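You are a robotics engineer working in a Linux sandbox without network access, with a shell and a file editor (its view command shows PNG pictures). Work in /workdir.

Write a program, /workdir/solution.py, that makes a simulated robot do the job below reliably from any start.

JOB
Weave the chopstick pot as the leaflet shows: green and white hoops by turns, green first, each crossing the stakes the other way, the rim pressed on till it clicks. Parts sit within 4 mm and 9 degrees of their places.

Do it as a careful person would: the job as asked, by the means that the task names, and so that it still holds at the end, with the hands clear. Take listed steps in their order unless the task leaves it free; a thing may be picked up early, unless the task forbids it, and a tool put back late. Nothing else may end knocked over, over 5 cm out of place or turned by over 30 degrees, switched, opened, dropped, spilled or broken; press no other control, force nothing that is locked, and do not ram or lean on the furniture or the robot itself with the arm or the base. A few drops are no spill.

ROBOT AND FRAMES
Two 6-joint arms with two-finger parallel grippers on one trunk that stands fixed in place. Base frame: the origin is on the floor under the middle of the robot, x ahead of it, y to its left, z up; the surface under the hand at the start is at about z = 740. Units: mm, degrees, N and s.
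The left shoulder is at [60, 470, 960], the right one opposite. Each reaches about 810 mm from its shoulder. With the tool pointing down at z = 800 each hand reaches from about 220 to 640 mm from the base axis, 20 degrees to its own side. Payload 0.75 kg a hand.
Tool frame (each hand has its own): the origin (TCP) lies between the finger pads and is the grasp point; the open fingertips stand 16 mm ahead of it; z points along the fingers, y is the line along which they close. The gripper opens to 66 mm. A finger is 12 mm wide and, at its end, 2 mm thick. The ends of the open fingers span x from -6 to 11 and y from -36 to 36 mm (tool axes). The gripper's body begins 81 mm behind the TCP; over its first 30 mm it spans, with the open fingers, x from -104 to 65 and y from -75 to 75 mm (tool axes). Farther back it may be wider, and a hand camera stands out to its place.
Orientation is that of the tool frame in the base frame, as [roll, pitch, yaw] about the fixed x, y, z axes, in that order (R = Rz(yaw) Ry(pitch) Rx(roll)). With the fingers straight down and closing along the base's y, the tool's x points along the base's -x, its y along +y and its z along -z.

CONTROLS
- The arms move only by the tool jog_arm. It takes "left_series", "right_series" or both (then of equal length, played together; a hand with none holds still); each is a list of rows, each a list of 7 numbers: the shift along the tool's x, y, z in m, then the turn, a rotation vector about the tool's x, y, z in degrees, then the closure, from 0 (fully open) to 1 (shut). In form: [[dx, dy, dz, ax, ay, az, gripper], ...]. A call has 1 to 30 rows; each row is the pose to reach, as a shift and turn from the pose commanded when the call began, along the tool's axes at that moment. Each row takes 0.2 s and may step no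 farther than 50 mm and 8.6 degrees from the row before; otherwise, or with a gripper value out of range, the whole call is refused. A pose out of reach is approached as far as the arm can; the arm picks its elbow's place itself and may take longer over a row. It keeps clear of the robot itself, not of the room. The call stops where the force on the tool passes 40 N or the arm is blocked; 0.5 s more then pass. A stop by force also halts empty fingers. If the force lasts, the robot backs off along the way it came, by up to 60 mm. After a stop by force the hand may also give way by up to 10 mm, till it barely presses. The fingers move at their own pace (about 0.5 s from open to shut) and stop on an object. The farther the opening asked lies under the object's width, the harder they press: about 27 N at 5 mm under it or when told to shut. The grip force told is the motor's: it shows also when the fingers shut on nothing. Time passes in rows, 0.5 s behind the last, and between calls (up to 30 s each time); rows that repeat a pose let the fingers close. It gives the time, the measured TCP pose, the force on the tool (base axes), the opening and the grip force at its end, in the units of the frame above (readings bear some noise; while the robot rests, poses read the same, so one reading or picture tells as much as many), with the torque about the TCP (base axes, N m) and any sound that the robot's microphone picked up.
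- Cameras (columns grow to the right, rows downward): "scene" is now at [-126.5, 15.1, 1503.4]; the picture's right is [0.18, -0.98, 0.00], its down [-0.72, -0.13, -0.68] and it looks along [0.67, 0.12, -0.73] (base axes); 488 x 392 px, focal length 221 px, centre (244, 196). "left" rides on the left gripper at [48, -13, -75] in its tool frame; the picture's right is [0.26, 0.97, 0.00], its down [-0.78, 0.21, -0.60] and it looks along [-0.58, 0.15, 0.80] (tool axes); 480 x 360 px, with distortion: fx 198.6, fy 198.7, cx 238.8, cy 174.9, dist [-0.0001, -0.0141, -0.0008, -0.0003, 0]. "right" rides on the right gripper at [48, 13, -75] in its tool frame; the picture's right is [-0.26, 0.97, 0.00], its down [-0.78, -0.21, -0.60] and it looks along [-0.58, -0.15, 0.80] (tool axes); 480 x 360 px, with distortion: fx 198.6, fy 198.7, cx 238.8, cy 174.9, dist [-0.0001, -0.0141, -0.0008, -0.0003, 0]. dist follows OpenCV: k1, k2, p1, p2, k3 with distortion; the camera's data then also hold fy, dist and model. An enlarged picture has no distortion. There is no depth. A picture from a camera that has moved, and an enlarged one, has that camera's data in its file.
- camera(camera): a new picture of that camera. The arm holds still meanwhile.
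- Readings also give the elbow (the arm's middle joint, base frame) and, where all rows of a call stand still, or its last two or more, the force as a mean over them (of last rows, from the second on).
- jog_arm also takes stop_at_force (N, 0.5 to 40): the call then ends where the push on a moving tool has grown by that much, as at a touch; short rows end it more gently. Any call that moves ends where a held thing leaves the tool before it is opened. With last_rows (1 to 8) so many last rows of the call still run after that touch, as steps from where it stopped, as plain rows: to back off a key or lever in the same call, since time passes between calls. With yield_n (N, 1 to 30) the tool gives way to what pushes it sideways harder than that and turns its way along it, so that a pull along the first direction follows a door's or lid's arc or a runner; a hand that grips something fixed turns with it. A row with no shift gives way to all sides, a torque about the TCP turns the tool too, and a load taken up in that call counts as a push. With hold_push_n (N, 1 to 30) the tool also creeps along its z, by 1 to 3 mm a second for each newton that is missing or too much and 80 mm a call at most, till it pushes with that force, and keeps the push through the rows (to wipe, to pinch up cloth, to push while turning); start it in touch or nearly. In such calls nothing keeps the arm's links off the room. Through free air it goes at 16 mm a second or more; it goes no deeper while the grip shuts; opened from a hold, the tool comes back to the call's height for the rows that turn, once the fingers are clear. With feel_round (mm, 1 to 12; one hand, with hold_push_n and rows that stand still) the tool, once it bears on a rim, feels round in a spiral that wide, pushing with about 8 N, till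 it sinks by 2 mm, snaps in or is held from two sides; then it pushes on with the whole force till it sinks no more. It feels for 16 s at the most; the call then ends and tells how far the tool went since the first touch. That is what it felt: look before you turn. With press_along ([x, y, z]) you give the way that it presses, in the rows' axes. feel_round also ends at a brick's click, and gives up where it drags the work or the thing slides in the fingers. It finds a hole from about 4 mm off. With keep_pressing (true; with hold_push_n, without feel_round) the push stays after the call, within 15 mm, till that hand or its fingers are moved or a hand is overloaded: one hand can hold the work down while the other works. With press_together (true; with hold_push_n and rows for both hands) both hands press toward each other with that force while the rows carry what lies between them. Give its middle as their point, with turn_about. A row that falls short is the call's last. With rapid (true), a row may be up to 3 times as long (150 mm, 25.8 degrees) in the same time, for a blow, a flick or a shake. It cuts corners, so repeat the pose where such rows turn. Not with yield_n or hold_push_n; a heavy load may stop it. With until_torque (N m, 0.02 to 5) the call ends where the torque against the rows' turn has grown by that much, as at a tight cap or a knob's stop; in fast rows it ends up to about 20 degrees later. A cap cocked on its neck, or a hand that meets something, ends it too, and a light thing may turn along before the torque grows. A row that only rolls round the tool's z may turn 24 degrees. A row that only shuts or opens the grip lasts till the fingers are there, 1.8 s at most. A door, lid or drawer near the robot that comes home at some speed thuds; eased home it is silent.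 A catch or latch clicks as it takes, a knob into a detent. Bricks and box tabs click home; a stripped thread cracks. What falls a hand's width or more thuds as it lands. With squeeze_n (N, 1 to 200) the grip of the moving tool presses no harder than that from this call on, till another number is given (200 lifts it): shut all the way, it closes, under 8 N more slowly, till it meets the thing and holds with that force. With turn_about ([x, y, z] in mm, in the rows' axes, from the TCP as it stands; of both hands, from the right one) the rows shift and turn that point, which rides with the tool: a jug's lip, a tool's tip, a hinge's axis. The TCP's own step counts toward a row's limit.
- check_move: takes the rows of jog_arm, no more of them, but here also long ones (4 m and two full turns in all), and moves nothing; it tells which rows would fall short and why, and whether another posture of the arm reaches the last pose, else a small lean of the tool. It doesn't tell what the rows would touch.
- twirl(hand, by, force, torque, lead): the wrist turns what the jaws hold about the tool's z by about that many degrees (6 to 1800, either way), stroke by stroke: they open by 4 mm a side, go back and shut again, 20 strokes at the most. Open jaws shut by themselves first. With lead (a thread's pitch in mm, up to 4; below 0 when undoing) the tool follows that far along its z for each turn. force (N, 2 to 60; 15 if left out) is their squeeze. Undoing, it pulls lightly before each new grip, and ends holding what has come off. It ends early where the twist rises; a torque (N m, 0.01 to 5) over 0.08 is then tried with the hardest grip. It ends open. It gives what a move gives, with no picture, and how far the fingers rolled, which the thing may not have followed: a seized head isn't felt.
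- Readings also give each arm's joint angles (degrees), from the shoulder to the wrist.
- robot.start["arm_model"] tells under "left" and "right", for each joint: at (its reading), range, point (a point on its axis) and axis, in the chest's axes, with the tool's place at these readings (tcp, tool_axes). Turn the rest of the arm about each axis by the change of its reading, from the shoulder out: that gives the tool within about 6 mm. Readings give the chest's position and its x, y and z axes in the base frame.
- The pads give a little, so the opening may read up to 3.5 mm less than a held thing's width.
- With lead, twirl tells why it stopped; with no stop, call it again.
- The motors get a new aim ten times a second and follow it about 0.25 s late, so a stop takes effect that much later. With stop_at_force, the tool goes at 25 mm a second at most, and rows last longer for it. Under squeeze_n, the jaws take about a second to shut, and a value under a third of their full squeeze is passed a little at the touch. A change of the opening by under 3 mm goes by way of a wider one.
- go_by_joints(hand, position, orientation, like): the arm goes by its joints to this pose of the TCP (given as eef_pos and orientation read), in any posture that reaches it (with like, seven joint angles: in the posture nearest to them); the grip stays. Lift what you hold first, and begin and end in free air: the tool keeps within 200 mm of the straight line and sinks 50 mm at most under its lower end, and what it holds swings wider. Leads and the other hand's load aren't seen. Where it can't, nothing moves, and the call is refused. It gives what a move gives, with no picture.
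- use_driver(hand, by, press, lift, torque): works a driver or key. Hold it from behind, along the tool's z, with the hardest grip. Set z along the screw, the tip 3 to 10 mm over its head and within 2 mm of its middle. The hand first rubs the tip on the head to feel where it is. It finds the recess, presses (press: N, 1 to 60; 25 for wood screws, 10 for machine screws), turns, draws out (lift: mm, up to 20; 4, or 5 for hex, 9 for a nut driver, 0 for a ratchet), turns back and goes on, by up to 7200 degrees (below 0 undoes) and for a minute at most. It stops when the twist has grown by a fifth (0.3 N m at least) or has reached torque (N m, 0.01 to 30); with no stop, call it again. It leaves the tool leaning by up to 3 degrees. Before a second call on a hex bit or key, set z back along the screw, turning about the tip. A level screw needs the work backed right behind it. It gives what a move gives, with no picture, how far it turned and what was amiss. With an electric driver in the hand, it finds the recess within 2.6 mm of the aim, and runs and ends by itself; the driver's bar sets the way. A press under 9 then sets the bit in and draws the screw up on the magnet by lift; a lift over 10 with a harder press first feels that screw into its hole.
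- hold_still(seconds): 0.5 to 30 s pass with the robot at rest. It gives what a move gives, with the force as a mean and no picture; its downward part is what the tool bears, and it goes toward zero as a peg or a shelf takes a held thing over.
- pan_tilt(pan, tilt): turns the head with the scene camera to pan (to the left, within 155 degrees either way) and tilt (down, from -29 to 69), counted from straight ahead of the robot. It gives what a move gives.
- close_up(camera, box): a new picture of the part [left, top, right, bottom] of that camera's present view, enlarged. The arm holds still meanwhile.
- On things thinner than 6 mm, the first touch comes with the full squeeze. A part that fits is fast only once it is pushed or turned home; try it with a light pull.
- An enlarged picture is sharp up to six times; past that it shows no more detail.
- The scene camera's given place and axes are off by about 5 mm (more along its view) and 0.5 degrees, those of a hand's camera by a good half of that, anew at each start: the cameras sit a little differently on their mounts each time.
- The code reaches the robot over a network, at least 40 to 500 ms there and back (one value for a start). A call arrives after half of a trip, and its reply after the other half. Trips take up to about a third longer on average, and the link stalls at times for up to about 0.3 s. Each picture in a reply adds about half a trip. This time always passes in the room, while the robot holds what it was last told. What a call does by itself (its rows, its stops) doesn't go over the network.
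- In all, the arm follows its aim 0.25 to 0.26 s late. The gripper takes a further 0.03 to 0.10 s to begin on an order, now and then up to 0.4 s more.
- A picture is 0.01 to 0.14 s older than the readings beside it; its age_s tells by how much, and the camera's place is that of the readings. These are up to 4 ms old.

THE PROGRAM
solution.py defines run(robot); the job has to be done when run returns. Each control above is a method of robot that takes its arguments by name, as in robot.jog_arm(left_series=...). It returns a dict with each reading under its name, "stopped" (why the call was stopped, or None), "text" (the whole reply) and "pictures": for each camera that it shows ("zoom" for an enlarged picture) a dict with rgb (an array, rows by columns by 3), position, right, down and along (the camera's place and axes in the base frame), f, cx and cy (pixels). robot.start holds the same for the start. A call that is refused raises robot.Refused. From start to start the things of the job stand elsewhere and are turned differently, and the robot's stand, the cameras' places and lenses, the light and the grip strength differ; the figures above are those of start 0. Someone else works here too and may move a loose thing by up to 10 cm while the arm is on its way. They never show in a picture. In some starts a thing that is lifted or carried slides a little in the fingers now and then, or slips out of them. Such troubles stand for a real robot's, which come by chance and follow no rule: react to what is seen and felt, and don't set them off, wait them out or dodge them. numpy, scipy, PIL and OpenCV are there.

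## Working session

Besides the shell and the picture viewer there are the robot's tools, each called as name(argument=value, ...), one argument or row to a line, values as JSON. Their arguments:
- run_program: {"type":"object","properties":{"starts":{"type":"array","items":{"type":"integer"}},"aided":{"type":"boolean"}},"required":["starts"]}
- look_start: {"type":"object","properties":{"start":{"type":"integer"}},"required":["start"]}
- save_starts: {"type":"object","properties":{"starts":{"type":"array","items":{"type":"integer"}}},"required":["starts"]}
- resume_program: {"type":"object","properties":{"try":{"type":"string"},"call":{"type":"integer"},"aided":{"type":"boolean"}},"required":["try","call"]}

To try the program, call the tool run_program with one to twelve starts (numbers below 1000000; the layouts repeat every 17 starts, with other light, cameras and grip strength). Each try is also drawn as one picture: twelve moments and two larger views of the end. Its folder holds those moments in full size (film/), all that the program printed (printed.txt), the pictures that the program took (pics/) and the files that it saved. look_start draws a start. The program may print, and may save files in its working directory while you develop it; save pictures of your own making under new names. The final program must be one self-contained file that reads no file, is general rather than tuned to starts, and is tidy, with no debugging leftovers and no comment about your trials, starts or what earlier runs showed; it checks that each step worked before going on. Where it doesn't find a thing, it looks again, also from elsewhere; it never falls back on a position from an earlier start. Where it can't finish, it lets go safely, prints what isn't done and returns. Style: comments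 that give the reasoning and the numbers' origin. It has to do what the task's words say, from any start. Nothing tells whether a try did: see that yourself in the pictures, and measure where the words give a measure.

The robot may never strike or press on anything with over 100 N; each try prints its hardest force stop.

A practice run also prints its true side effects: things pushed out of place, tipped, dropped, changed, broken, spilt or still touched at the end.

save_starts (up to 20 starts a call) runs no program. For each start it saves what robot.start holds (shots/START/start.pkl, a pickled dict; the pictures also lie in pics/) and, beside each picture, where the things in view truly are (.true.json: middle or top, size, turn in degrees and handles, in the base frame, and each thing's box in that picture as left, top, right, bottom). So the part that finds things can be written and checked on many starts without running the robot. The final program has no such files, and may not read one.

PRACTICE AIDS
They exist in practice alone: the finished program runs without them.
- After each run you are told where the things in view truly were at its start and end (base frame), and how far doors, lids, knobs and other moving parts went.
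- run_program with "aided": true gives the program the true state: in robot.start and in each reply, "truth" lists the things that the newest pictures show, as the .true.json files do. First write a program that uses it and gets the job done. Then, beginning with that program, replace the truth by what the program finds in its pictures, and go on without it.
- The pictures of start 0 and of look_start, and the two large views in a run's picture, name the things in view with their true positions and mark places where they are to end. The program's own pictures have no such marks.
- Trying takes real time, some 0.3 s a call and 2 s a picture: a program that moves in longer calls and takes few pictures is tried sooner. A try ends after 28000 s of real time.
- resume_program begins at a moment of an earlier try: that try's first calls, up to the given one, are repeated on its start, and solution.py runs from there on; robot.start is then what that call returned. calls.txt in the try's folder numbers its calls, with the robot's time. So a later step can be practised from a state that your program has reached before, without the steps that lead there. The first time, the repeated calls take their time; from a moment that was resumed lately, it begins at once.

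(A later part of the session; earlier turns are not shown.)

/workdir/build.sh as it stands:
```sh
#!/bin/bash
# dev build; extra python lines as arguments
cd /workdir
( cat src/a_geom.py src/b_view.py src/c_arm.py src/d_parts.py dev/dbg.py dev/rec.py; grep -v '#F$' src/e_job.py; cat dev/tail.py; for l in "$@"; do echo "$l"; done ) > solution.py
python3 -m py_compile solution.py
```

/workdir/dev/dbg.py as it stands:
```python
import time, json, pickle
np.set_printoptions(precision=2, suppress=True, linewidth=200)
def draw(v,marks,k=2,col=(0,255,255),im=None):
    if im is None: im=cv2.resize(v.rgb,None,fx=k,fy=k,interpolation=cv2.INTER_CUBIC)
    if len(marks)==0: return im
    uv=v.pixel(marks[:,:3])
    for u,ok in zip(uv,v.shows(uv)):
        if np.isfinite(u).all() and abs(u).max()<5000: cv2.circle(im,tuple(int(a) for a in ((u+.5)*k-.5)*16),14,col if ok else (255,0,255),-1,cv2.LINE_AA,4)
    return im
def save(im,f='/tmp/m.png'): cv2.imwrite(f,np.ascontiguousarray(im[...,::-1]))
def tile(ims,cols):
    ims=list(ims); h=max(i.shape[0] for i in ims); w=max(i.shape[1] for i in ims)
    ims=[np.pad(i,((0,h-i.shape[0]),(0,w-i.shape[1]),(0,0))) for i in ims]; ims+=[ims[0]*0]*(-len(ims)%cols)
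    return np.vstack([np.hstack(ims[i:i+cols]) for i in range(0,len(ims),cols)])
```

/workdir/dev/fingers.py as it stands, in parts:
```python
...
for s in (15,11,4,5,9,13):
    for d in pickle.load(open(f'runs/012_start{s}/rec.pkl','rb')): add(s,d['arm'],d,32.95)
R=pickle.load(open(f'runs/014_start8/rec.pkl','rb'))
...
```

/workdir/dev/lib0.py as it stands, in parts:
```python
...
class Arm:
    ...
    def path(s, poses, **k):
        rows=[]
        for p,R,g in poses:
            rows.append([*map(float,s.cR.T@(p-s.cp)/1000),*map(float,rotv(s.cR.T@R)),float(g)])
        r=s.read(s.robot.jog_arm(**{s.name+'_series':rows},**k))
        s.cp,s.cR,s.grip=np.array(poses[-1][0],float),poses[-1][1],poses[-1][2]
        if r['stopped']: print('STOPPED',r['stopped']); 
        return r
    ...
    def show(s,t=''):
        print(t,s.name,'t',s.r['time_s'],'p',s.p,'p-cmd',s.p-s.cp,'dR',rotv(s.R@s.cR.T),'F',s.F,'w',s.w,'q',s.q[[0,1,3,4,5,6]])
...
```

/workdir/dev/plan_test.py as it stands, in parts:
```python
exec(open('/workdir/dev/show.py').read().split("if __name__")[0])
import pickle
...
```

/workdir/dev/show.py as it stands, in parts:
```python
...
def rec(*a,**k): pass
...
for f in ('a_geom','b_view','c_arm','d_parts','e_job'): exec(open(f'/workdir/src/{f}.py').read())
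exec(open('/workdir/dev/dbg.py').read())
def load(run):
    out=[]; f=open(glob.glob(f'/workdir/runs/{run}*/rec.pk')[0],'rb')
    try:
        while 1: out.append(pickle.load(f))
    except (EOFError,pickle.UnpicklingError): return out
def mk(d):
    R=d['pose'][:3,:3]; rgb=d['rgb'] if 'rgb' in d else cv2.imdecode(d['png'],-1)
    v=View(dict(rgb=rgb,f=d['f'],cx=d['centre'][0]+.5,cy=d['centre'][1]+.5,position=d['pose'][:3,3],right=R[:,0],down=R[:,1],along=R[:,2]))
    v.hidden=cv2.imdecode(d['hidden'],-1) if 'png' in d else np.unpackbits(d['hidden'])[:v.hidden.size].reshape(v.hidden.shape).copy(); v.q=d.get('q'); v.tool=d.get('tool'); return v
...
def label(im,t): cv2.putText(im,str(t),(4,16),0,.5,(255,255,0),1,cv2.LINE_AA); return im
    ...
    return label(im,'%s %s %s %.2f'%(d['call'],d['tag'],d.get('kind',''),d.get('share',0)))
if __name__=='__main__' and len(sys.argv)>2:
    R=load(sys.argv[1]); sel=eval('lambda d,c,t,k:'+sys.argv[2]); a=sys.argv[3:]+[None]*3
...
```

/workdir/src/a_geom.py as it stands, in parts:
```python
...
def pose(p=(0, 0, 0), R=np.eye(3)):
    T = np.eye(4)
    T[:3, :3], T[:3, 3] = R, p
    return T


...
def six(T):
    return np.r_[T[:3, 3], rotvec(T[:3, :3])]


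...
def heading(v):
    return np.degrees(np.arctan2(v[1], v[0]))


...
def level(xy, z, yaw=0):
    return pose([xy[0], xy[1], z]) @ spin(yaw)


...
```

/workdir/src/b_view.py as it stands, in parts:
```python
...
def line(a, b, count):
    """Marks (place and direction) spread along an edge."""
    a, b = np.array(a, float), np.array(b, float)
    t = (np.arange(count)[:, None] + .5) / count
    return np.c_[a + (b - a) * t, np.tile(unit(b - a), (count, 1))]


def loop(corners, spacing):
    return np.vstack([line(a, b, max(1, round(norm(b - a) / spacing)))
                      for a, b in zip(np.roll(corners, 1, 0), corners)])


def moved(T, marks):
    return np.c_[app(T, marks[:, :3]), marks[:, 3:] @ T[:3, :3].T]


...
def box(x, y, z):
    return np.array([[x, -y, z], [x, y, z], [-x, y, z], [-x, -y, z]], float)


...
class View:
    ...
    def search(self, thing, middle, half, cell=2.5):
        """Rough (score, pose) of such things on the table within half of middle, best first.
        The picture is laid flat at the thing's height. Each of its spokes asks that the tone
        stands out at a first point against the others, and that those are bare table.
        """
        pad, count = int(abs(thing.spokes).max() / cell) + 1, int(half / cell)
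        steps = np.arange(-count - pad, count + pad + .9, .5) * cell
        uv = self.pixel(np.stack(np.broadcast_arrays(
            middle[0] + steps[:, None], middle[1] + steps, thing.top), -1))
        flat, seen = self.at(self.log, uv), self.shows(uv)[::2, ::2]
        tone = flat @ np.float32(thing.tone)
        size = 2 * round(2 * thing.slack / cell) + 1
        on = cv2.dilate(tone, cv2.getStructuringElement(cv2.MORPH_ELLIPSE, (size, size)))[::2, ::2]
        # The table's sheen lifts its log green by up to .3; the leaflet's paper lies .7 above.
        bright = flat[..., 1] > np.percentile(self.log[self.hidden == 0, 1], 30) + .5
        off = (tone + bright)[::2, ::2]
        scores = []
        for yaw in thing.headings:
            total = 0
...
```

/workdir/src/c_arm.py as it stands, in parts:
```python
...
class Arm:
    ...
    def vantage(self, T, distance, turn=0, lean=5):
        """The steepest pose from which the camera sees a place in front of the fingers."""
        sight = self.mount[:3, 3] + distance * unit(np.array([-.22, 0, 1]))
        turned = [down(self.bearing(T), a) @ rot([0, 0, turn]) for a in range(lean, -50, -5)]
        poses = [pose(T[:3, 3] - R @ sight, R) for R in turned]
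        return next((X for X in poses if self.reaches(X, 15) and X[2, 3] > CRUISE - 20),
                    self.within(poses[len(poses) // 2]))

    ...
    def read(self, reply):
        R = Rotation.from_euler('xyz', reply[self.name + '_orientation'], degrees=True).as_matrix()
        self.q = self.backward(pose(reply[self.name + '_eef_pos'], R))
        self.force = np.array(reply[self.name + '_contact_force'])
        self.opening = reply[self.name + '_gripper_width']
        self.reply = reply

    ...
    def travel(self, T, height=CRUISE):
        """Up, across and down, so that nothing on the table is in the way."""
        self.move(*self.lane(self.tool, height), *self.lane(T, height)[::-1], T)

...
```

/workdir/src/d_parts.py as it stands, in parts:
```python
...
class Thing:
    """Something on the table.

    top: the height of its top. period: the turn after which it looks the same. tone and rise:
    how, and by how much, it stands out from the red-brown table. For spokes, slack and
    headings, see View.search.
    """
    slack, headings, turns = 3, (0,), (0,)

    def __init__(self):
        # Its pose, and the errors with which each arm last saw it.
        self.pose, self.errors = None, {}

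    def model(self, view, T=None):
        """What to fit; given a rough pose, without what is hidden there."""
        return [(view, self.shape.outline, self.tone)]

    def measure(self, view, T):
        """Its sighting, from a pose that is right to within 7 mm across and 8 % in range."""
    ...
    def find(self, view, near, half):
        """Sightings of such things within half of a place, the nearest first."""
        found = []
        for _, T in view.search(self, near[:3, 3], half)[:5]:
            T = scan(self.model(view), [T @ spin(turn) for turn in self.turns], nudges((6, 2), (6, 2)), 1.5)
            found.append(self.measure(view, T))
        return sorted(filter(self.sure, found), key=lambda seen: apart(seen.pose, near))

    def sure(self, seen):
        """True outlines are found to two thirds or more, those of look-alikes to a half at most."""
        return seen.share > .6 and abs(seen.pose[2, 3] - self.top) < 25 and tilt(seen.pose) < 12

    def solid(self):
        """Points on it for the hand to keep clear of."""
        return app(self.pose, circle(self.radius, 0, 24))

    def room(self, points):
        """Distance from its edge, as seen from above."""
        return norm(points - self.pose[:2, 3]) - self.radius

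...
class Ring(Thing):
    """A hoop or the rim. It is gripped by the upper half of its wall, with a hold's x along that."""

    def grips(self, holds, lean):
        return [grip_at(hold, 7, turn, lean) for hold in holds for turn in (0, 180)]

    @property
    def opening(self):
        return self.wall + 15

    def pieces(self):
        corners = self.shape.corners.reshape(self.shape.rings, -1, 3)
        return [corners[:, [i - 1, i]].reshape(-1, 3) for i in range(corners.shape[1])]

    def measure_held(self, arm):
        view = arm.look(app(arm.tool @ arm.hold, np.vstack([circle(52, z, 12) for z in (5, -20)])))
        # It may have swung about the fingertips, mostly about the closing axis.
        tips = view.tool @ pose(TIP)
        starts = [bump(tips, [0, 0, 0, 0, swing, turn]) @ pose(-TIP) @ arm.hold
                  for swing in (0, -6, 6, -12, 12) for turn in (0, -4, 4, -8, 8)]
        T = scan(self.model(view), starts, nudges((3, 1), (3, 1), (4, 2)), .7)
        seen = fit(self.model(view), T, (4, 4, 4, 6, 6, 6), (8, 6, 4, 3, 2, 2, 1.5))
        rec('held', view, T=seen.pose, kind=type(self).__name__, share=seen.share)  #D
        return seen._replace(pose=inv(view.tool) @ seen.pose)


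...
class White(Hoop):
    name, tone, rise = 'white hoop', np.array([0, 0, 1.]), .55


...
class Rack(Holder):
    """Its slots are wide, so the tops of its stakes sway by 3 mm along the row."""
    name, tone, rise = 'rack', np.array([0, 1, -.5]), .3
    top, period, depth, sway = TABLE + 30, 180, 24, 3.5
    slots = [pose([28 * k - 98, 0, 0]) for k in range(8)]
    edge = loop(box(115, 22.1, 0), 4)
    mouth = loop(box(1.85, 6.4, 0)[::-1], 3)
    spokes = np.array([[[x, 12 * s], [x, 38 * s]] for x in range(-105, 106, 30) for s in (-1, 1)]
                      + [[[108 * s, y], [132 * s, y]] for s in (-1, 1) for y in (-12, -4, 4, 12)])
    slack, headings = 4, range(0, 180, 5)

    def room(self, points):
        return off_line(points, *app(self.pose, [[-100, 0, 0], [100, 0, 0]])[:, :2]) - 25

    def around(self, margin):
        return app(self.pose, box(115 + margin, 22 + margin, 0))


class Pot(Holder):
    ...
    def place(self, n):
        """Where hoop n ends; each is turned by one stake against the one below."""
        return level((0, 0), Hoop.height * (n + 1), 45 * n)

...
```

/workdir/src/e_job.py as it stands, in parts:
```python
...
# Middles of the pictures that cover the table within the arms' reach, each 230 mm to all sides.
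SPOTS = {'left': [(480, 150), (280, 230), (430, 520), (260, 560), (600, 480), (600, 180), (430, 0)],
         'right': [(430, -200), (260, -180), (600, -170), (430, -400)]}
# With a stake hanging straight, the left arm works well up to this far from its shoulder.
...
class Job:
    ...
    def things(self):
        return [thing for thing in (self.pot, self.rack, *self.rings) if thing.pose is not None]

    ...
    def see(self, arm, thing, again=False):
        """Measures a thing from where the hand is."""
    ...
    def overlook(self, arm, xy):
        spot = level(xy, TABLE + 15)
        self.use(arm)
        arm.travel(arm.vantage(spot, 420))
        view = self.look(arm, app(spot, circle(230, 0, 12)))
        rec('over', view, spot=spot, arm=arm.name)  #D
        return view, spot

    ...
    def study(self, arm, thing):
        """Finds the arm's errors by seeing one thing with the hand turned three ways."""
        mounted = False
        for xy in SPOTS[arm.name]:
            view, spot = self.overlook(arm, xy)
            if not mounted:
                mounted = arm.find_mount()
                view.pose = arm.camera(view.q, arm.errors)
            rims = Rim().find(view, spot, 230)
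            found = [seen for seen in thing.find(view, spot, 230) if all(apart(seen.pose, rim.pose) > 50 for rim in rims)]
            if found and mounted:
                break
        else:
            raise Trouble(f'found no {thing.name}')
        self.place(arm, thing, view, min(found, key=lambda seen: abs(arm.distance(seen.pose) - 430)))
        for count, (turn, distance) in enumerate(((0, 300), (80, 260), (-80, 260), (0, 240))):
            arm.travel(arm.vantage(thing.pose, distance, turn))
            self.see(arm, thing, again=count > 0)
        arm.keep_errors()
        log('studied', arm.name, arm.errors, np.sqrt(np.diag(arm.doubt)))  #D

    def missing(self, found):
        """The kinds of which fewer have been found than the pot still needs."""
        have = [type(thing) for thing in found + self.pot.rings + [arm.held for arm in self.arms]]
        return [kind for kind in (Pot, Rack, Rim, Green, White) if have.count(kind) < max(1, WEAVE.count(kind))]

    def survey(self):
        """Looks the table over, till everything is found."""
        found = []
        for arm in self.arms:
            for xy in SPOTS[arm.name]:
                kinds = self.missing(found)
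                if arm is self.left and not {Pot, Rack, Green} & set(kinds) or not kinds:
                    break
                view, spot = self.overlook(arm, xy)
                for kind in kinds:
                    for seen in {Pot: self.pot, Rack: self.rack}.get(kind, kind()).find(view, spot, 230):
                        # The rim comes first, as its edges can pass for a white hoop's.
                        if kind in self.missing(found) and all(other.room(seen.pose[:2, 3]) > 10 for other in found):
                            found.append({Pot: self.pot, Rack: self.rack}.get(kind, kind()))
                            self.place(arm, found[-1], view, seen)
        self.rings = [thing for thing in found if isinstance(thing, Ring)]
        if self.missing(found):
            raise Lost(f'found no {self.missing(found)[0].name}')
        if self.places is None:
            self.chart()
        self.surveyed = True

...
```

View /tmp/m.png

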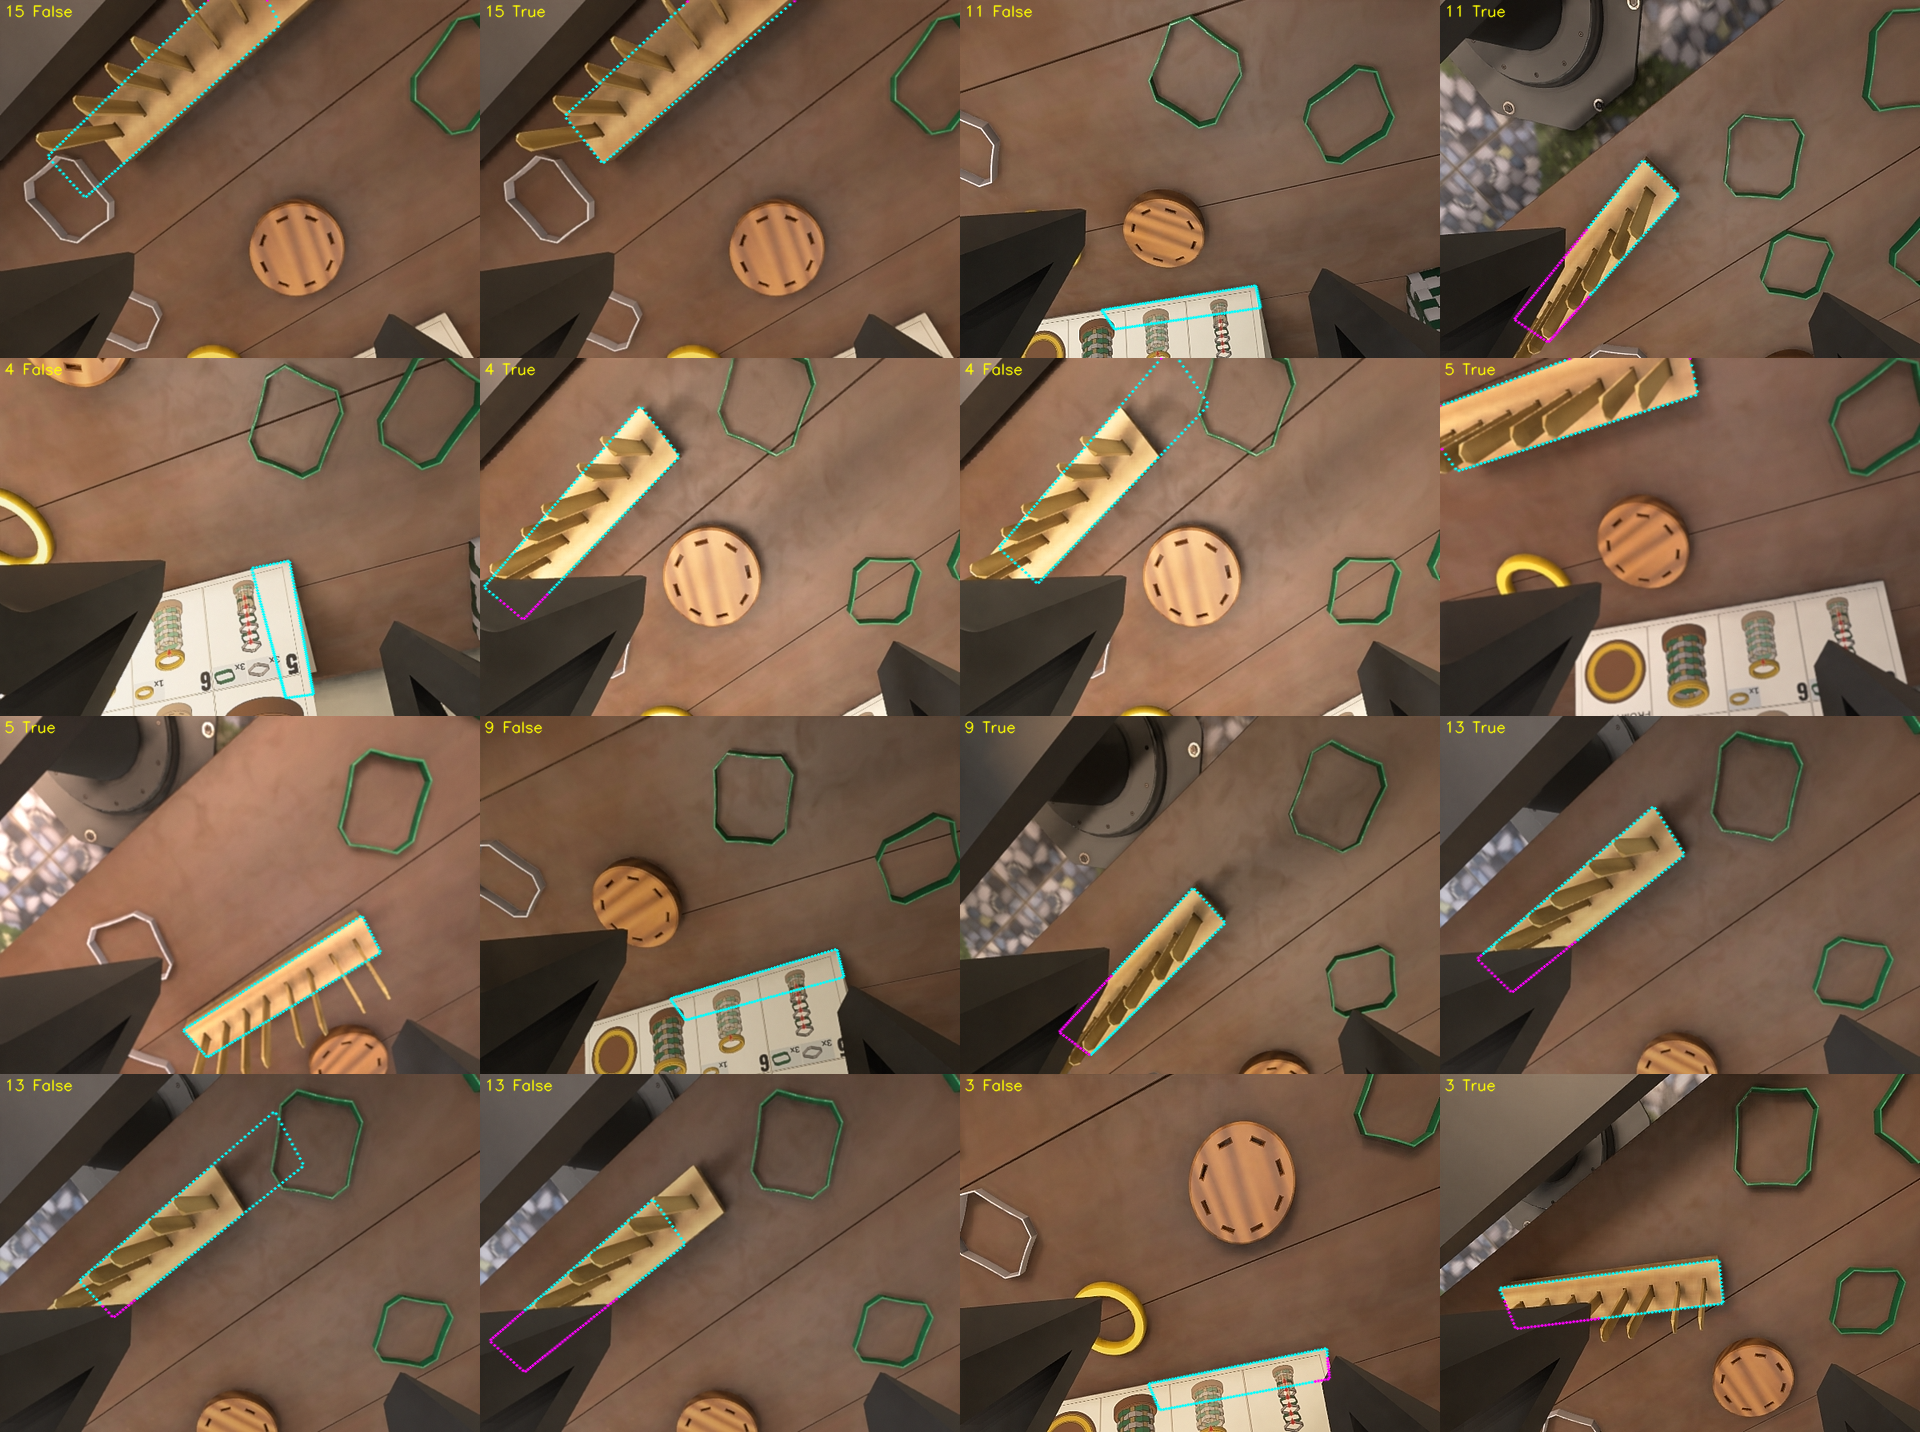

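```bash
cd /workdir; python3 - <<'EOF'
s=open('src/d_parts.py').read()
s=s.replace("name, tone, rise = 'white hoop', np.array([0, 0, 1.]), .55","name, tone, rise = 'white hoop', np.array([-.6, 0, 1.]), .35")
s=s.replace("    name, tone, rise = 'rack', np.array([0, 1, -.5]), .3\n","    name, tone, rise = 'rack', np.array([0, 1, -.5]), .17\n    # The leaflet's edge is as bright and straight, but not as yellow.\n    hue = np.array([0, 1, -.85])\n")
s=s.replace("    edge = loop(box(115, 22.1, 0), 4)\n","    # As many marks on an end as on a side: only the ends tell where it is along its length.\n    corners = box(115, 22.1, 0)\n    edge = np.vstack([line(a, b, 50) for a, b in zip(np.roll(corners, 1, 0), corners)])\n")
s=s.replace('''    def model(self, view, T=None):
        """What to fit;''','''    @property
    def hue(self):
        return self.tone

    def model(self, view, T=None):
        """What to fit;''')
open('src/d_parts.py','w').write(s)
s=open('src/b_view.py').read()
s=s.replace("tone = flat @ np.float32(thing.tone)","tone = flat @ np.float32(thing.hue)")
open('src/b_view.py','w').write(s)
EOF
cat > dev/find_test.py <<'EOF'
exec(open('/workdir/dev/show.py').read().split("if __name__")[0])
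sys.path.insert(0,'/workdir/dev'); from layouts import things
ims=[]
for s in (15,11,4,5,9,13,3):
    R=pickle.load(open(f'runs/012_start{s}/rec.pkl','rb')) if s!=3 else [dict(d,xy=d['spot'][:2,3]) for d in load('016_start3') if d['tag']=='over'][:6]
    out={}
    for i,d in enumerate(R):
        v=mk(d)
        for t in (Rack(range(8)),White()):
            if t.name=='rack' and d['arm']!='left': continue
            for seen in t.find(v,level(d['xy'],755),230): out.setdefault(t.name,[]).append('%d,%d:%.2f'%(*seen.pose[:2,3],seen.share))
    print(s,np.mean([t['centre'] for t in things(s) if 'stake' in t['name']],0)[:2],out)
EOF
time python3 dev/find_test.py
```

```text
15 [221.88 163.  ] {'white hoop': ['365,528:0.94', '231,476:0.99', '361,357:0.74', '218,355:0.88', '250,-23:0.89', '380,344:0.89', '380,-74:0.93', '364,-88:0.91', '234,-31:0.91', '447,-252:0.95', '285,-305:0.94', '450,-245:1.00']}
11 [366.88  17.62] {'white hoop': ['377,340:0.69', '561,314:0.80', '490,189:0.80', '566,323:0.85', '366,212:0.92', '492,185:0.74', '376,359:0.76', '566,320:0.93', '483,-177:0.81', '397,-299:0.74', '499,-68:0.83', '503,-69:0.73', '482,-178:0.96'], 'rack': ['340,12:1.00']}
4 [256.12  41.25] {'white hoop': ['270,396:0.98', '524,361:0.89', '498,246:0.78', '491,243:0.98', '517,359:0.83', '267,232:0.89', '489,246:0.80', '254,-173:1.00', '368,-55:0.95'], 'rack': ['245,30:0.95']}
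5 [441.88 104.5 ] {'white hoop': ['322,397:0.80', '491,487:0.84', '349,270:0.84', '488,492:1.00', '525,360:0.79', '527,366:0.88', '348,284:0.86', '310,3:0.83', '365,-282:0.88', '472,-107:0.92', '351,7:0.90', '476,-112:0.91', '646,-284:0.94'], 'rack': ['434,105:1.00', '430,26:0.66', '432,104:1.00']}
9 [340.5   11.75] {'white hoop': ['404,477:0.78', '338,290:0.82', '611,372:0.84', '514,217:0.85', '507,217:0.80', '608,370:0.80', '340,281:0.91', '511,226:0.67', '379,-199:0.90', '369,-320:0.71', '501,-93:0.84', '502,-273:0.67', '499,-94:0.74', '503,-276:0.89'], 'rack': ['359,24:1.00']}
13 [263.  46.] {'white hoop': ['311,436:0.96', '454,446:0.86', '284,263:0.88', '459,442:1.00', '493,254:0.86', '498,249:1.00', '302,239:1.00', '506,238:0.84', '289,-143:0.95', '426,-149:0.95', '289,-315:0.93', '423,-328:0.91', '428,-145:0.94'], 'rack': ['283,45:0.95', '509,-67:0.69']}
3 [290.38 135.12] {'white hoop': ['449,-184:0.94', '395,-51:0.96', '261,-174:0.90', '275,-44:0.93', '423,-45:0.93', '461,370:0.86', '447,362:0.87', '402,-53:0.92', '255,339:0.99', '450,360:0.90', '305,467:0.89', '576,563:0.93', '444,358:0.81', '469,-187:0.94', '419,-53:0.94', '281,-172:0.93', '300,-45:0.91'], 'rack': ['282,130:1.00', '521,211:0.70']}
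real	1m37.659s
user	1m32.617s
sys	0m1.784s
```

```bash
cd /workdir; python3 - <<'EOF'
s=open('src/d_parts.py').read()
s=s.replace("np.array([-.6, 0, 1.]), .35","np.array([-.6, 0, 1.]), .55\n    # The tone is blind to shadows, but takes green for white.\n    hue = np.array([0, 0, 1.])")
open('src/d_parts.py','w').write(s)
EOF
cat > /tmp/t.py <<'EOF'
exec(open('/workdir/dev/show.py').read().split("if __name__")[0])
R=pickle.load(open(f'runs/012_start15/rec.pkl','rb')); ims=[]
for d in R:
    v=mk(d); rack=Rack(range(8)); im=v.rgb.copy()
    for sc,T in v.search(rack,np.r_[d['xy'],755],230)[:3]:
        seen=rack.measure(v,T); print(d['xy'],sc,six(T),six(seen.pose),seen.share); draw(rack.model(v,seen.pose)[0][0],moved(seen.pose,rack.edge),1,im=im)
    ims.append(label(im,d['xy']))
save(tile(ims,4))
EOF
python3 /tmp/t.py
```

```text
(560, 170) 0.33296186 [372.5  95.  770.    0.    0.   35. ] [367.63 112.25 798.95  -0.14   0.1   37.84] 0.31666666666666665
(560, 170) 0.33187857 [417.5 230.  770.    0.    0.  110. ] [423.79 225.95 740.46   0.45   0.5  107.83] 0.2857142857142857
(560, 170) 0.32877928 [360.  167.5 770.    0.    0.  165. ] [359.66 162.68 740.21   0.27  -0.25 161.79] 0.5964912280701754
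(330, 150) 0.7122774 [232.5 132.5 770.    0.    0.   80. ] [239.83 126.74 784.55   0.07  -0.22  88.63] 0.3619047619047619
(330, 150) 0.45993638 [227.5  37.5 770.    0.    0.   90. ] [229.06  43.21 801.36   0.19  -0.36  90.65] 0.1694915254237288
(330, 150) 0.3911177 [397.5 200.  770.    0.    0.  100. ] [411.53 203.03 754.76  -0.63  -1.44  93.19] 0.208
(560, -120) 0.5 [ 652.5 -350.   770.     0.     0.    75. ] [ 674.24 -349.87  752.61    5.43    2.83   82.95] 0.8333333333333334
(560, -120) 0.47878993 [ 767.5 -265.   770.     0.     0.   170. ] [ 788.64 -266.82  740.79    0.14   -2.78  174.76] 0.7011494252873564
(560, -120) 0.4366181 [ 757.5 -337.5  770.     0.     0.   175. ] [ 767.42 -334.77  754.62    2.84   -7.37  175.56] 0.6862745098039216
```

View /tmp/m.png

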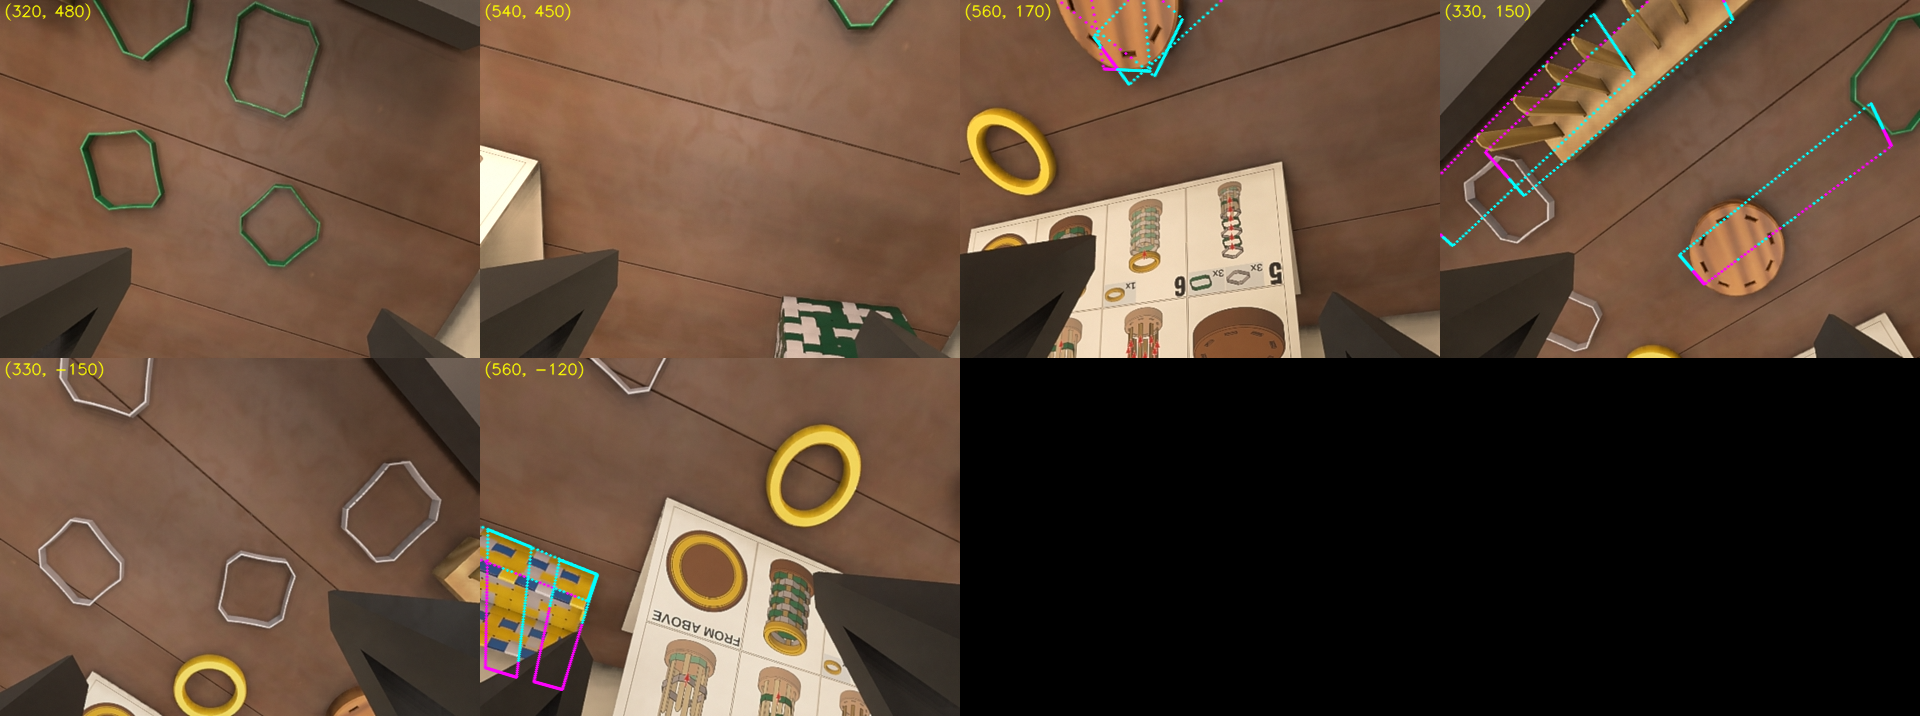

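```bash
cd /workdir; python3 - <<'EOF'
s=open('src/d_parts.py').read()
s=s.replace("    slack, headings, turns = 3, (0,), (0,)\n","    slack, headings, turns, least_share = 3, (0,), (0,), .6\n").replace("return seen.share > .6 and","return seen.share > self.least_share and")
s=s.replace("    slack, headings = 4, range(0, 180, 5)\n","    slack, headings, least_share = 4, range(0, 180, 5), .78\n")
open('src/d_parts.py','w').write(s)
s=open('src/e_job.py').read()
s=s.replace('''(600, 180), (430, 0)],
         'right': [(430, -200), (260, -180), (600, -170), (430, -400)]}''','''(600, 180), (430, 0),
                  (200, 200), (330, 60), (430, 340), (200, 400), (430, 700)],
         'right': [(430, -200), (260, -180), (600, -170), (430, -400), (260, -20), (260, -350), (600, -350)]}''')
old=s[s.index("        self.place(arm, thing, view, min(found"):s.index("            self.see(arm, thing, again=count > 0)")]
new='''        thing.pose = thing.level(min(found, key=lambda seen: abs(arm.distance(seen.pose) - 430)).pose)
        for count, (turn, distance) in enumerate(((0, 300), (80, 260), (-80, 260), (0, 240))):
            # Aslant, because seen along its axis a ring looks the same whichever way it is tilted.
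            arm.travel(arm.vantage(thing.pose, distance, turn, lean=-15))
'''
s=s.replace(old,new)
old=s[s.index("        found = []\n        for arm in self.arms:"):s.index("        self.rings = [thing for thing in found")]
new='''        found, spots = [], [(arm, xy) for arm in self.arms for xy in SPOTS[arm.name]]
        while spots and self.missing(found):
            # The white hoops and the rim mostly lie to the right, the rest to the left.
            side = self.left if {Pot, Rack, Green} & set(self.missing(found)) else self.right
            arm, xy = spots.pop(next((i for i, (arm, _) in enumerate(spots) if arm is side), 0))
            view, spot = self.overlook(arm, xy)
            for kind in self.missing(found):
                if arm is self.right and issubclass(kind, Holder):
                    continue
                for seen in {Pot: self.pot, Rack: self.rack}.get(kind, kind()).find(view, spot, 230):
                    # The rim comes first, as its edges can pass for a white hoop's.
                    if kind in self.missing(found) and all(other.room(seen.pose[:2, 3]) > 10 for other in found):
                        thing = {Pot: self.pot, Rack: self.rack}.get(kind, kind())
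                        self.place(arm, thing, view, seen)
                        thing.pose = thing.level(thing.pose)
                        found.append(thing)
'''
s=s.replace(old,new)
open('src/e_job.py','w').write(s)
s=open('src/d_parts.py').read()
s=s.replace('''    def solid(self):
        """Points on it''','''    def level(self, T):
        """The nearest pose in which it lies on the table."""
        return level(T[:2, 3], self.top, heading(T[:3, 0]))

    def solid(self):
        """Points on it''')
open('src/d_parts.py','w').write(s)
EOF
./build.sh "STOP_AFTER=lambda job: len(job.pot.filled)>=2"
```

```text
(no output)
```

run_program(
  starts=[3,5],
)

```text
start 3: the program ran to its end; ended at 574 s after 339 calls; force stops 0; side effects: none; picture: runs/017_start3/film.png
truly, at the start (base frame, mm): wooden pot foot middle [465.0, 210.0, 753.0], turned 4.0 degrees; bamboo stake middle [331.0, 222.0, 821.0], turned -115.0 degrees; bamboo stake middle [321.0, 200.0, 821.0], turned -115.0 degrees; bamboo stake middle [307.0, 172.0, 821.0], turned -115.0 degrees; bamboo stake middle [297.0, 149.0, 821.0], turned -115.0 degrees; bamboo stake middle [284.0, 121.0, 821.0], turned -115.0 degrees; bamboo stake middle [273.0, 99.0, 821.0], turned -115.0 degrees; bamboo stake middle [262.0, 73.0, 821.0], turned -115.0 degrees; bamboo stake middle [248.0, 45.0, 821.0], turned -115.0 degrees; strap hoop middle [260.0, 345.0, 747.0], turned -77.0 degrees; strap hoop middle [293.0, -44.0, 747.0], turned -84.0 degrees; strap hoop middle [310.0, 471.0, 747.0], turned 74.0 degrees; strap hoop middle [274.0, -171.0, 747.0], turned -36.0 degrees; strap hoop middle [450.0, 367.0, 747.0], turned 12.0 degrees; strap hoop middle [412.0, -49.0, 747.0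], turned 170.0 degrees; strap hoop middle [575.0, 571.0, 747.0], turned -77.0 degrees
truly, at the end (base frame, mm): wooden pot foot middle [465.0, 211.0, 753.0], turned 5.0 degrees; bamboo stake middle [495.0, 186.0, 819.0], turned -40.0 degrees; bamboo stake middle [503.0, 214.0, 819.0], turned 5.0 degrees; bamboo stake middle [308.0, 173.0, 821.0], turned -115.0 degrees; bamboo stake middle [297.0, 150.0, 821.0], turned -115.0 degrees; bamboo stake middle [285.0, 123.0, 821.0], turned -115.0 degrees; bamboo stake middle [274.0, 100.0, 821.0], turned -115.0 degrees; bamboo stake middle [262.0, 74.0, 821.0], turned -115.0 degrees; bamboo stake middle [250.0, 49.0, 821.0], turned -115.0 degrees; strap hoop middle [260.0, 345.0, 747.0], turned -77.0 degrees; strap hoop middle [293.0, -44.0, 747.0], turned -84.0 degrees; strap hoop middle [310.0, 471.0, 747.0], turned 74.0 degrees; strap hoop middle [274.0, -171.0, 747.0], turned -36.0 degrees; strap hoop middle [450.0, 367.0, 747.0], turned 12.0 degrees; strap hoop middle [412.0, -49.0, 747.0], turned 170.0 degrees; strap hoop middle [575.0, 571.0, 747.0], turned -77.0 degrees
the stake does not find its slot
calls 339 time 572.2

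start 5: the program ran to its end; ended at 380 s after 225 calls; force stops 0; side effects: none; picture: runs/017_start5/film.png
truly, at the start (base frame, mm): wooden pot foot middle [582.0, 120.0, 753.0], turned -68.0 degrees; bamboo stake middle [445.0, 201.0, 821.0], turned -92.0 degrees; bamboo stake middle [444.0, 176.0, 821.0], turned -92.0 degrees; bamboo stake middle [443.0, 145.0, 821.0], turned -92.0 degrees; bamboo stake middle [442.0, 120.0, 821.0], turned -92.0 degrees; bamboo stake middle [441.0, 89.0, 821.0], turned -92.0 degrees; bamboo stake middle [441.0, 64.0, 821.0], turned -92.0 degrees; bamboo stake middle [440.0, 36.0, 821.0], turned -92.0 degrees; bamboo stake middle [439.0, 5.0, 821.0], turned -92.0 degrees; strap hoop middle [354.0, 283.0, 747.0], turned -88.0 degrees; strap hoop middle [320.0, 0.0, 747.0], turned -63.0 degrees; strap hoop middle [327.0, 408.0, 747.0], turned 79.0 degrees; strap hoop middle [335.0, -292.0, 747.0], turned 54.0 degrees; strap hoop middle [532.0, 367.0, 747.0], turned 155.0 degrees; strap hoop middle [446.0, -115.0, 747.0], turned -14.0 degrees; strap hoop middle [493.0, 499.0, 747.0], turned -46.0 degrees
truly, at the end (base frame, mm): wooden pot foot middle [514.0, 285.0, 753.0], turned -68.0 degrees; bamboo stake middle [549.0, 270.0, 819.0], turned -23.0 degrees; bamboo stake middle [528.0, 250.0, 819.0], turned -68.0 degrees; bamboo stake middle [437.0, 127.0, 821.0], turned -90.0 degrees; strap hoop middle [354.0, 283.0, 747.0], turned -88.0 degrees; strap hoop middle [320.0, 0.0, 747.0], turned -63.0 degrees; strap hoop middle [327.0, 408.0, 747.0], turned 79.0 degrees; strap hoop middle [335.0, -292.0, 747.0], turned 54.0 degrees; strap hoop middle [320.0, 159.0, 747.0], turned 95.0 degrees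; strap hoop middle [446.0, -115.0, 747.0], turned -14.0 degrees; strap hoop middle [493.0, 499.0, 747.0], turned -46.0 degrees; strap hoop middle [621.0, -287.0, 747.0], turned 103.0 degrees; pot rim middle [603.0, -42.0, 747.0], turned 23.0 degrees; stake holder middle [437.0, 111.0, 755.0], turned -90.0 degrees; steel bar middle [325.0, -490.0, 746.0], turned -93.0 degrees; leaflet middle [793.0, 168.0, 873.0], turned -93.0 degrees
calls 225 time 378.7
```

```bash
cd /workdir; sed -n '26,125p' runs/017_start3/log.txt | cut -c1-170
```

```text
  47   150 --- step
  47   150 take stake 7 lean 0.0 10 [-43.28  20.4   99.88   1.92  58.45 -17.57]
  50   162     see left rack [279.92 120.1  770.16  -0.14  -0.21  62.78] moved [ 1.04 -1.37 -1.94  0.13 -0.24  0.17] 0.99 [-1.54  1.29 -1.63 -1.95  1.24  0.15]
  51   162     top [-3.89 -1.16  0.1   0.18 -1.37 -1.35] 1.0
  52   165       trim [ 0.05  0.44  1.22 -0.07 -0.17  0.42]
  53   167       trim [ 1.01 -1.    1.09 -0.13 -0.18 -0.15]
  53   167   at [ 0.42  1.29 -1.08  0.22 -0.03  0.15]
  57   172     held stake [-0.04 -0.11  0.03  0.57 -0.18 -1.08] 0.55 1.5
  57   172 --- step
  57   172 plant 7 180
  59   180     see left foot [452.73 193.42 765.92  -0.22   0.18   1.99] moved [-3.5   0.57 -0.96 -0.29  0.22  0.24] 0.95 [-1.47  0.75 -1.29 -1.82  1.22  0.04]
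  62   184     held stake [-0.43  1.14 -0.07 -0.42 -0.14  0.31] 0.97 1.5
  63   184     see left foot [455.   192.29 765.9   -0.1    0.15   1.94] moved [ 1.95 -0.84  0.38  0.13 -0.04 -0.04] 0.95 [-1.47  0.85 -1.4  -1.83  1.22  0.06]
  63   184    end [-2.15 -2.65 19.97]
  63   184       trim [-4.24  0.22 16.98  0.35 -0.01  0.45]
  64   189       trim [-1.   -2.94  0.73 -0.23 -0.19 -0.12]
  65   190       trim [-0.95 -2.65  0.45 -0.31 -0.12 -0.21]
  66   192       trim [ 0.17 -0.24  0.05 -0.24 -0.05 -0.11]
  68   192     held stake [ 0.03 -0.06 -0.02  0.14  0.06  0.03] 0.95 1.5
  69   192     see left foot [454.99 192.18 765.9   -0.13   0.15   1.95] moved [ 0.02 -0.18 -0.16 -0.03  0.01  0.01] 0.92 [-1.47  0.82 -1.38 -1.83  1.22  0.05]
  69   192    end [-0.2  -0.85  3.13]
  69   192       trim [-1.62  0.17  0.13 -0.36  0.14 -0.14]
  70   196       trim [ 0.05 -0.17 -1.11 -0.35 -0.01 -0.09]
  71   197       trim [-1.03  0.69 -0.61 -0.22  0.13 -0.09]
  72   199       trim [-0.73  0.51 -0.51 -0.29  0.06 -0.09]
  73   200       trim [-0.44  0.31 -0.51 -0.29  0.06 -0.09]
  74   202       trim [ 0.04 -0.07 -0.21 -0.35 -0.01 -0.09]
  76   202     held stake [ 0.01 -0.05 -0.   -0.04  0.06 -0.3 ] 0.91 1.5
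  77   202     see left foot [455.18 192.3  765.89  -0.12   0.17   1.97] moved [ 0.08  0.12 -0.02  0.02  0.04  0.02] 0.93 [-1.47  0.82 -1.38 -1.82  1.21  0.05]
  77   202    end [ 0.87 -0.1   3.26]
  77   202       trim [-0.33 -0.01  0.26 -0.48 -0.11 -0.41]
  78   206    sunk [ 0.71  0.25 -3.98] [ 2.6 -2.   5. ]
  80   211    pressed 6 [  2.04   1.89 -21.83] [-4.4  2.   6.1]
  83   215     see left foot [455.29 192.42 765.87  -0.09   0.13   2.61] moved [ 0.34  0.2  -0.15  0.04 -0.05  0.65] 0.92 [-1.48  0.79 -1.36 -1.84  1.22  0.06]
  84   215     top [-0.23  0.02  0.2   0.06  0.01 -1.57] 0.93
  84   215 --- step
  84   215 take stake 6 lean 0.0 10 [-47.29  22.87  97.06   2.04  59.26 -21.71]
  86   222     see left rack [278.17 117.66 770.25   0.2   -0.24  62.77] moved [-2.74  0.52 -0.07  0.29 -0.22  0.  ] 0.99 [-1.55  1.28 -1.65 -1.97  1.24  0.16]
  87   222     top [ 4.95 -0.17  0.15 -0.85  1.65 -1.67] 0.99
  88   226       trim [-0.18  0.14  0.73 -0.21 -0.34 -0.09]
  89   228       trim [-0.23  0.27 -0.77  0.07 -0.17  0.04]
  89   228   at [-0.08 -0.37  0.77  0.12  0.14 -0.04]
  93   232     held stake [-0.03  0.13  0.01  0.57  0.24 -0.5 ] 0.75 1.8
  93   232 --- step
  93   232 plant 0 0
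  95   240     see left foot [456.51 191.05 765.87   0.11  -0.17   2.4 ] moved [ 2.14 -0.33 -0.17  0.28 -0.37 -0.03] 0.93 [-1.55  0.77 -1.35 -1.95  1.23  0.13]
  98   244     held stake [-0.52  1.44 -0.05 -0.89 -0.45  0.  ] 0.96 1.8
  99   244     see left foot [457.32 190.16 765.9    0.08  -0.21   2.41] moved [ 1.   -0.72  0.3  -0.04 -0.08  0.05] 0.93 [-1.57  0.83 -1.39 -1.97  1.26  0.15]
  99   244    end [-0.38  0.08 16.39]
  99   244       trim [-1.39  0.64 13.39 -0.88  0.04 -0.08]
 100   249       trim [-0.54  1.86 -2.05  0.03  0.3   0.02]
 101   251       trim [ 1.1  -0.52 -1.69 -0.16 -0.01 -0.18]
 102   252       trim [ 0.42 -0.16 -1.48 -0.06  0.1  -0.18]
 103   254       trim [-0.34  0.39 -0.96  0.03  0.2  -0.18]
 104   255       trim [ 0.58 -0.37  0.53 -0.06  0.1  -0.09]
 107   256     held stake [-0.3   0.56 -0.01  0.17 -0.1  -0.05] 0.92 1.8
 108   256     see left foot [457.05 190.55 765.87   0.05  -0.16   2.41] moved [-0.25  0.2  -0.29 -0.04  0.07 -0.02] 0.9 [-1.57  0.78 -1.35 -1.95  1.26  0.14]
 108   256    end [ 2.87 -1.95  4.89]
 108   256       trim [ 1.99 -1.22  1.9  -0.04 -0.1  -0.23]
 109   261       trim [-1.52  0.05  0.41  0.22  0.55 -0.14]
 110   263       trim [ 1.3  -0.39  1.36  0.14  0.14 -0.15]
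 111   264       trim [ 1.19 -0.49  1.16  0.14  0.14 -0.14]
 112   266       trim [ 1.2  -0.49  0.86  0.15  0.14 -0.14]
 113   267       trim [ 0.24  0.31  3.09  0.33  0.35 -0.16]
 116   268     held stake [ 0.23 -0.68  0.03  0.03  0.07 -0.28] 0.9 1.8
 117   268     see left foot [457.07 190.64 765.85   0.    -0.15   2.44] moved [ 0.1  -0.08  0.08 -0.07 -0.    0.01] 0.9 [-1.56  0.78 -1.33 -1.94  1.27  0.13]
 117   268    end [ 4.2  -3.71  4.06]
 117   268       trim [ 3.39 -2.93  1.07  0.2   0.12 -0.53]
 118   273       trim [ 0.05 -0.16 -1.04  0.81  0.86 -0.46]
 119   274       trim [ 0.21 -0.75 -1.49  0.26  0.13 -0.12]
 120   276       trim [ 0.02 -0.64 -1.19  0.26  0.13 -0.12]
 121   277       trim [-0.33 -0.36 -0.48  0.25  0.23 -0.12]
 123   277     held stake [-0.33  1.02 -0.06  0.3  -0.04  0.74] 0.85 1.8
 124   277     see left foot [456.78 190.41 765.88   0.06  -0.19   2.41] moved [-0.26 -0.02  0.12  0.07 -0.05 -0.01] 0.91 [-1.57  0.8  -1.36 -1.96  1.26  0.14]
 124   277    end [ 2.06 -0.9   3.58]
 124   277       trim [ 1.13 -0.21  0.59  0.33  0.09  0.62]
 125   282       trim [ 1.31 -0.2   4.4   0.26  0.03 -0.2 ]
 126   283       trim [ 1.17 -0.36  1.2   0.35  0.23 -0.2 ]
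 127   284       trim [ 1.   -0.77  0.2   0.35  0.33 -0.2 ]
 128   286       trim [ 1.15 -0.85  0.29  0.36  0.23 -0.19]
 129   287       trim [ 1.15 -0.85  0.39  0.36  0.23 -0.19]
 132   289     held stake [ 0.17 -0.52  0.05 -0.5  -0.02 -0.65] 0.92 1.8
 133   289     see left foot [456.75 190.52 765.87   0.04  -0.16   2.42] moved [-0.08  0.03 -0.01 -0.02  0.04 -0.  ] 0.92 [-1.56  0.8  -1.35 -1.95  1.26  0.14]
 133   289    end [ 2.56 -4.65  3.94]
 133   289       trim [ 1.8  -3.94  0.94 -0.21  0.2  -0.91]
 134   293       trim [-0.68 -0.25  3.64  0.17  0.58 -0.27]
 135   295       trim [ 1.58 -0.35  1.71  0.08  0.48 -0.06]
 136   296       trim [-1.08  0.39  0.28  0.54  1.1  -0.17]
 137   298       trim [ 1.34 -0.87 -1.43  0.01 -0.03 -0.23]
 138   299       trim [ 0.59 -0.67 -1.02  0.01  0.07 -0.23]
 140   303    sunk [ 1.44 -0.97  1.19] [-14.9  11.1   1.9]
 141   303     see left foot [457.08 190.15 765.88   0.08  -0.19   2.4 ] moved [ 0.36 -0.25 -0.15  0.06 -0.02 -0.  ] 0.91 [-1.57  0.78 -1.34 -1.96  1.26  0.15]
 143   303     held stake [-0.18  0.72 -0.03  0.31  0.14  0.62] 0.89 1.8
 143   303    blocked [ 1.77 -1.13  1.58]
 146   307     held stake [-0.18  0.75 -0.01 -0.99 -0.26 -0.08] 0.97 1.8
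 147   307     see left foot [456.83 190.25 765.9    0.1   -0.23   2.37] moved [-0.21  0.21  0.06  0.03 -0.05 -0.02] 0.91 [-1.58  0.79 -1.36 -1.97  1.26  0.15]
 147   307    end [ 0.68 -3.2   7.67]
 147   307       trim [-0.17 -2.57  4.66 -1.09 -0.12 -0.11]
 148   312       trim [ 2.28 -1.87  3.17 -0.65 -0.41 -0.1 ]
 149   313       trim [ 0.1   0.35  1.71 -0.26  0.01  0.2 ]
```

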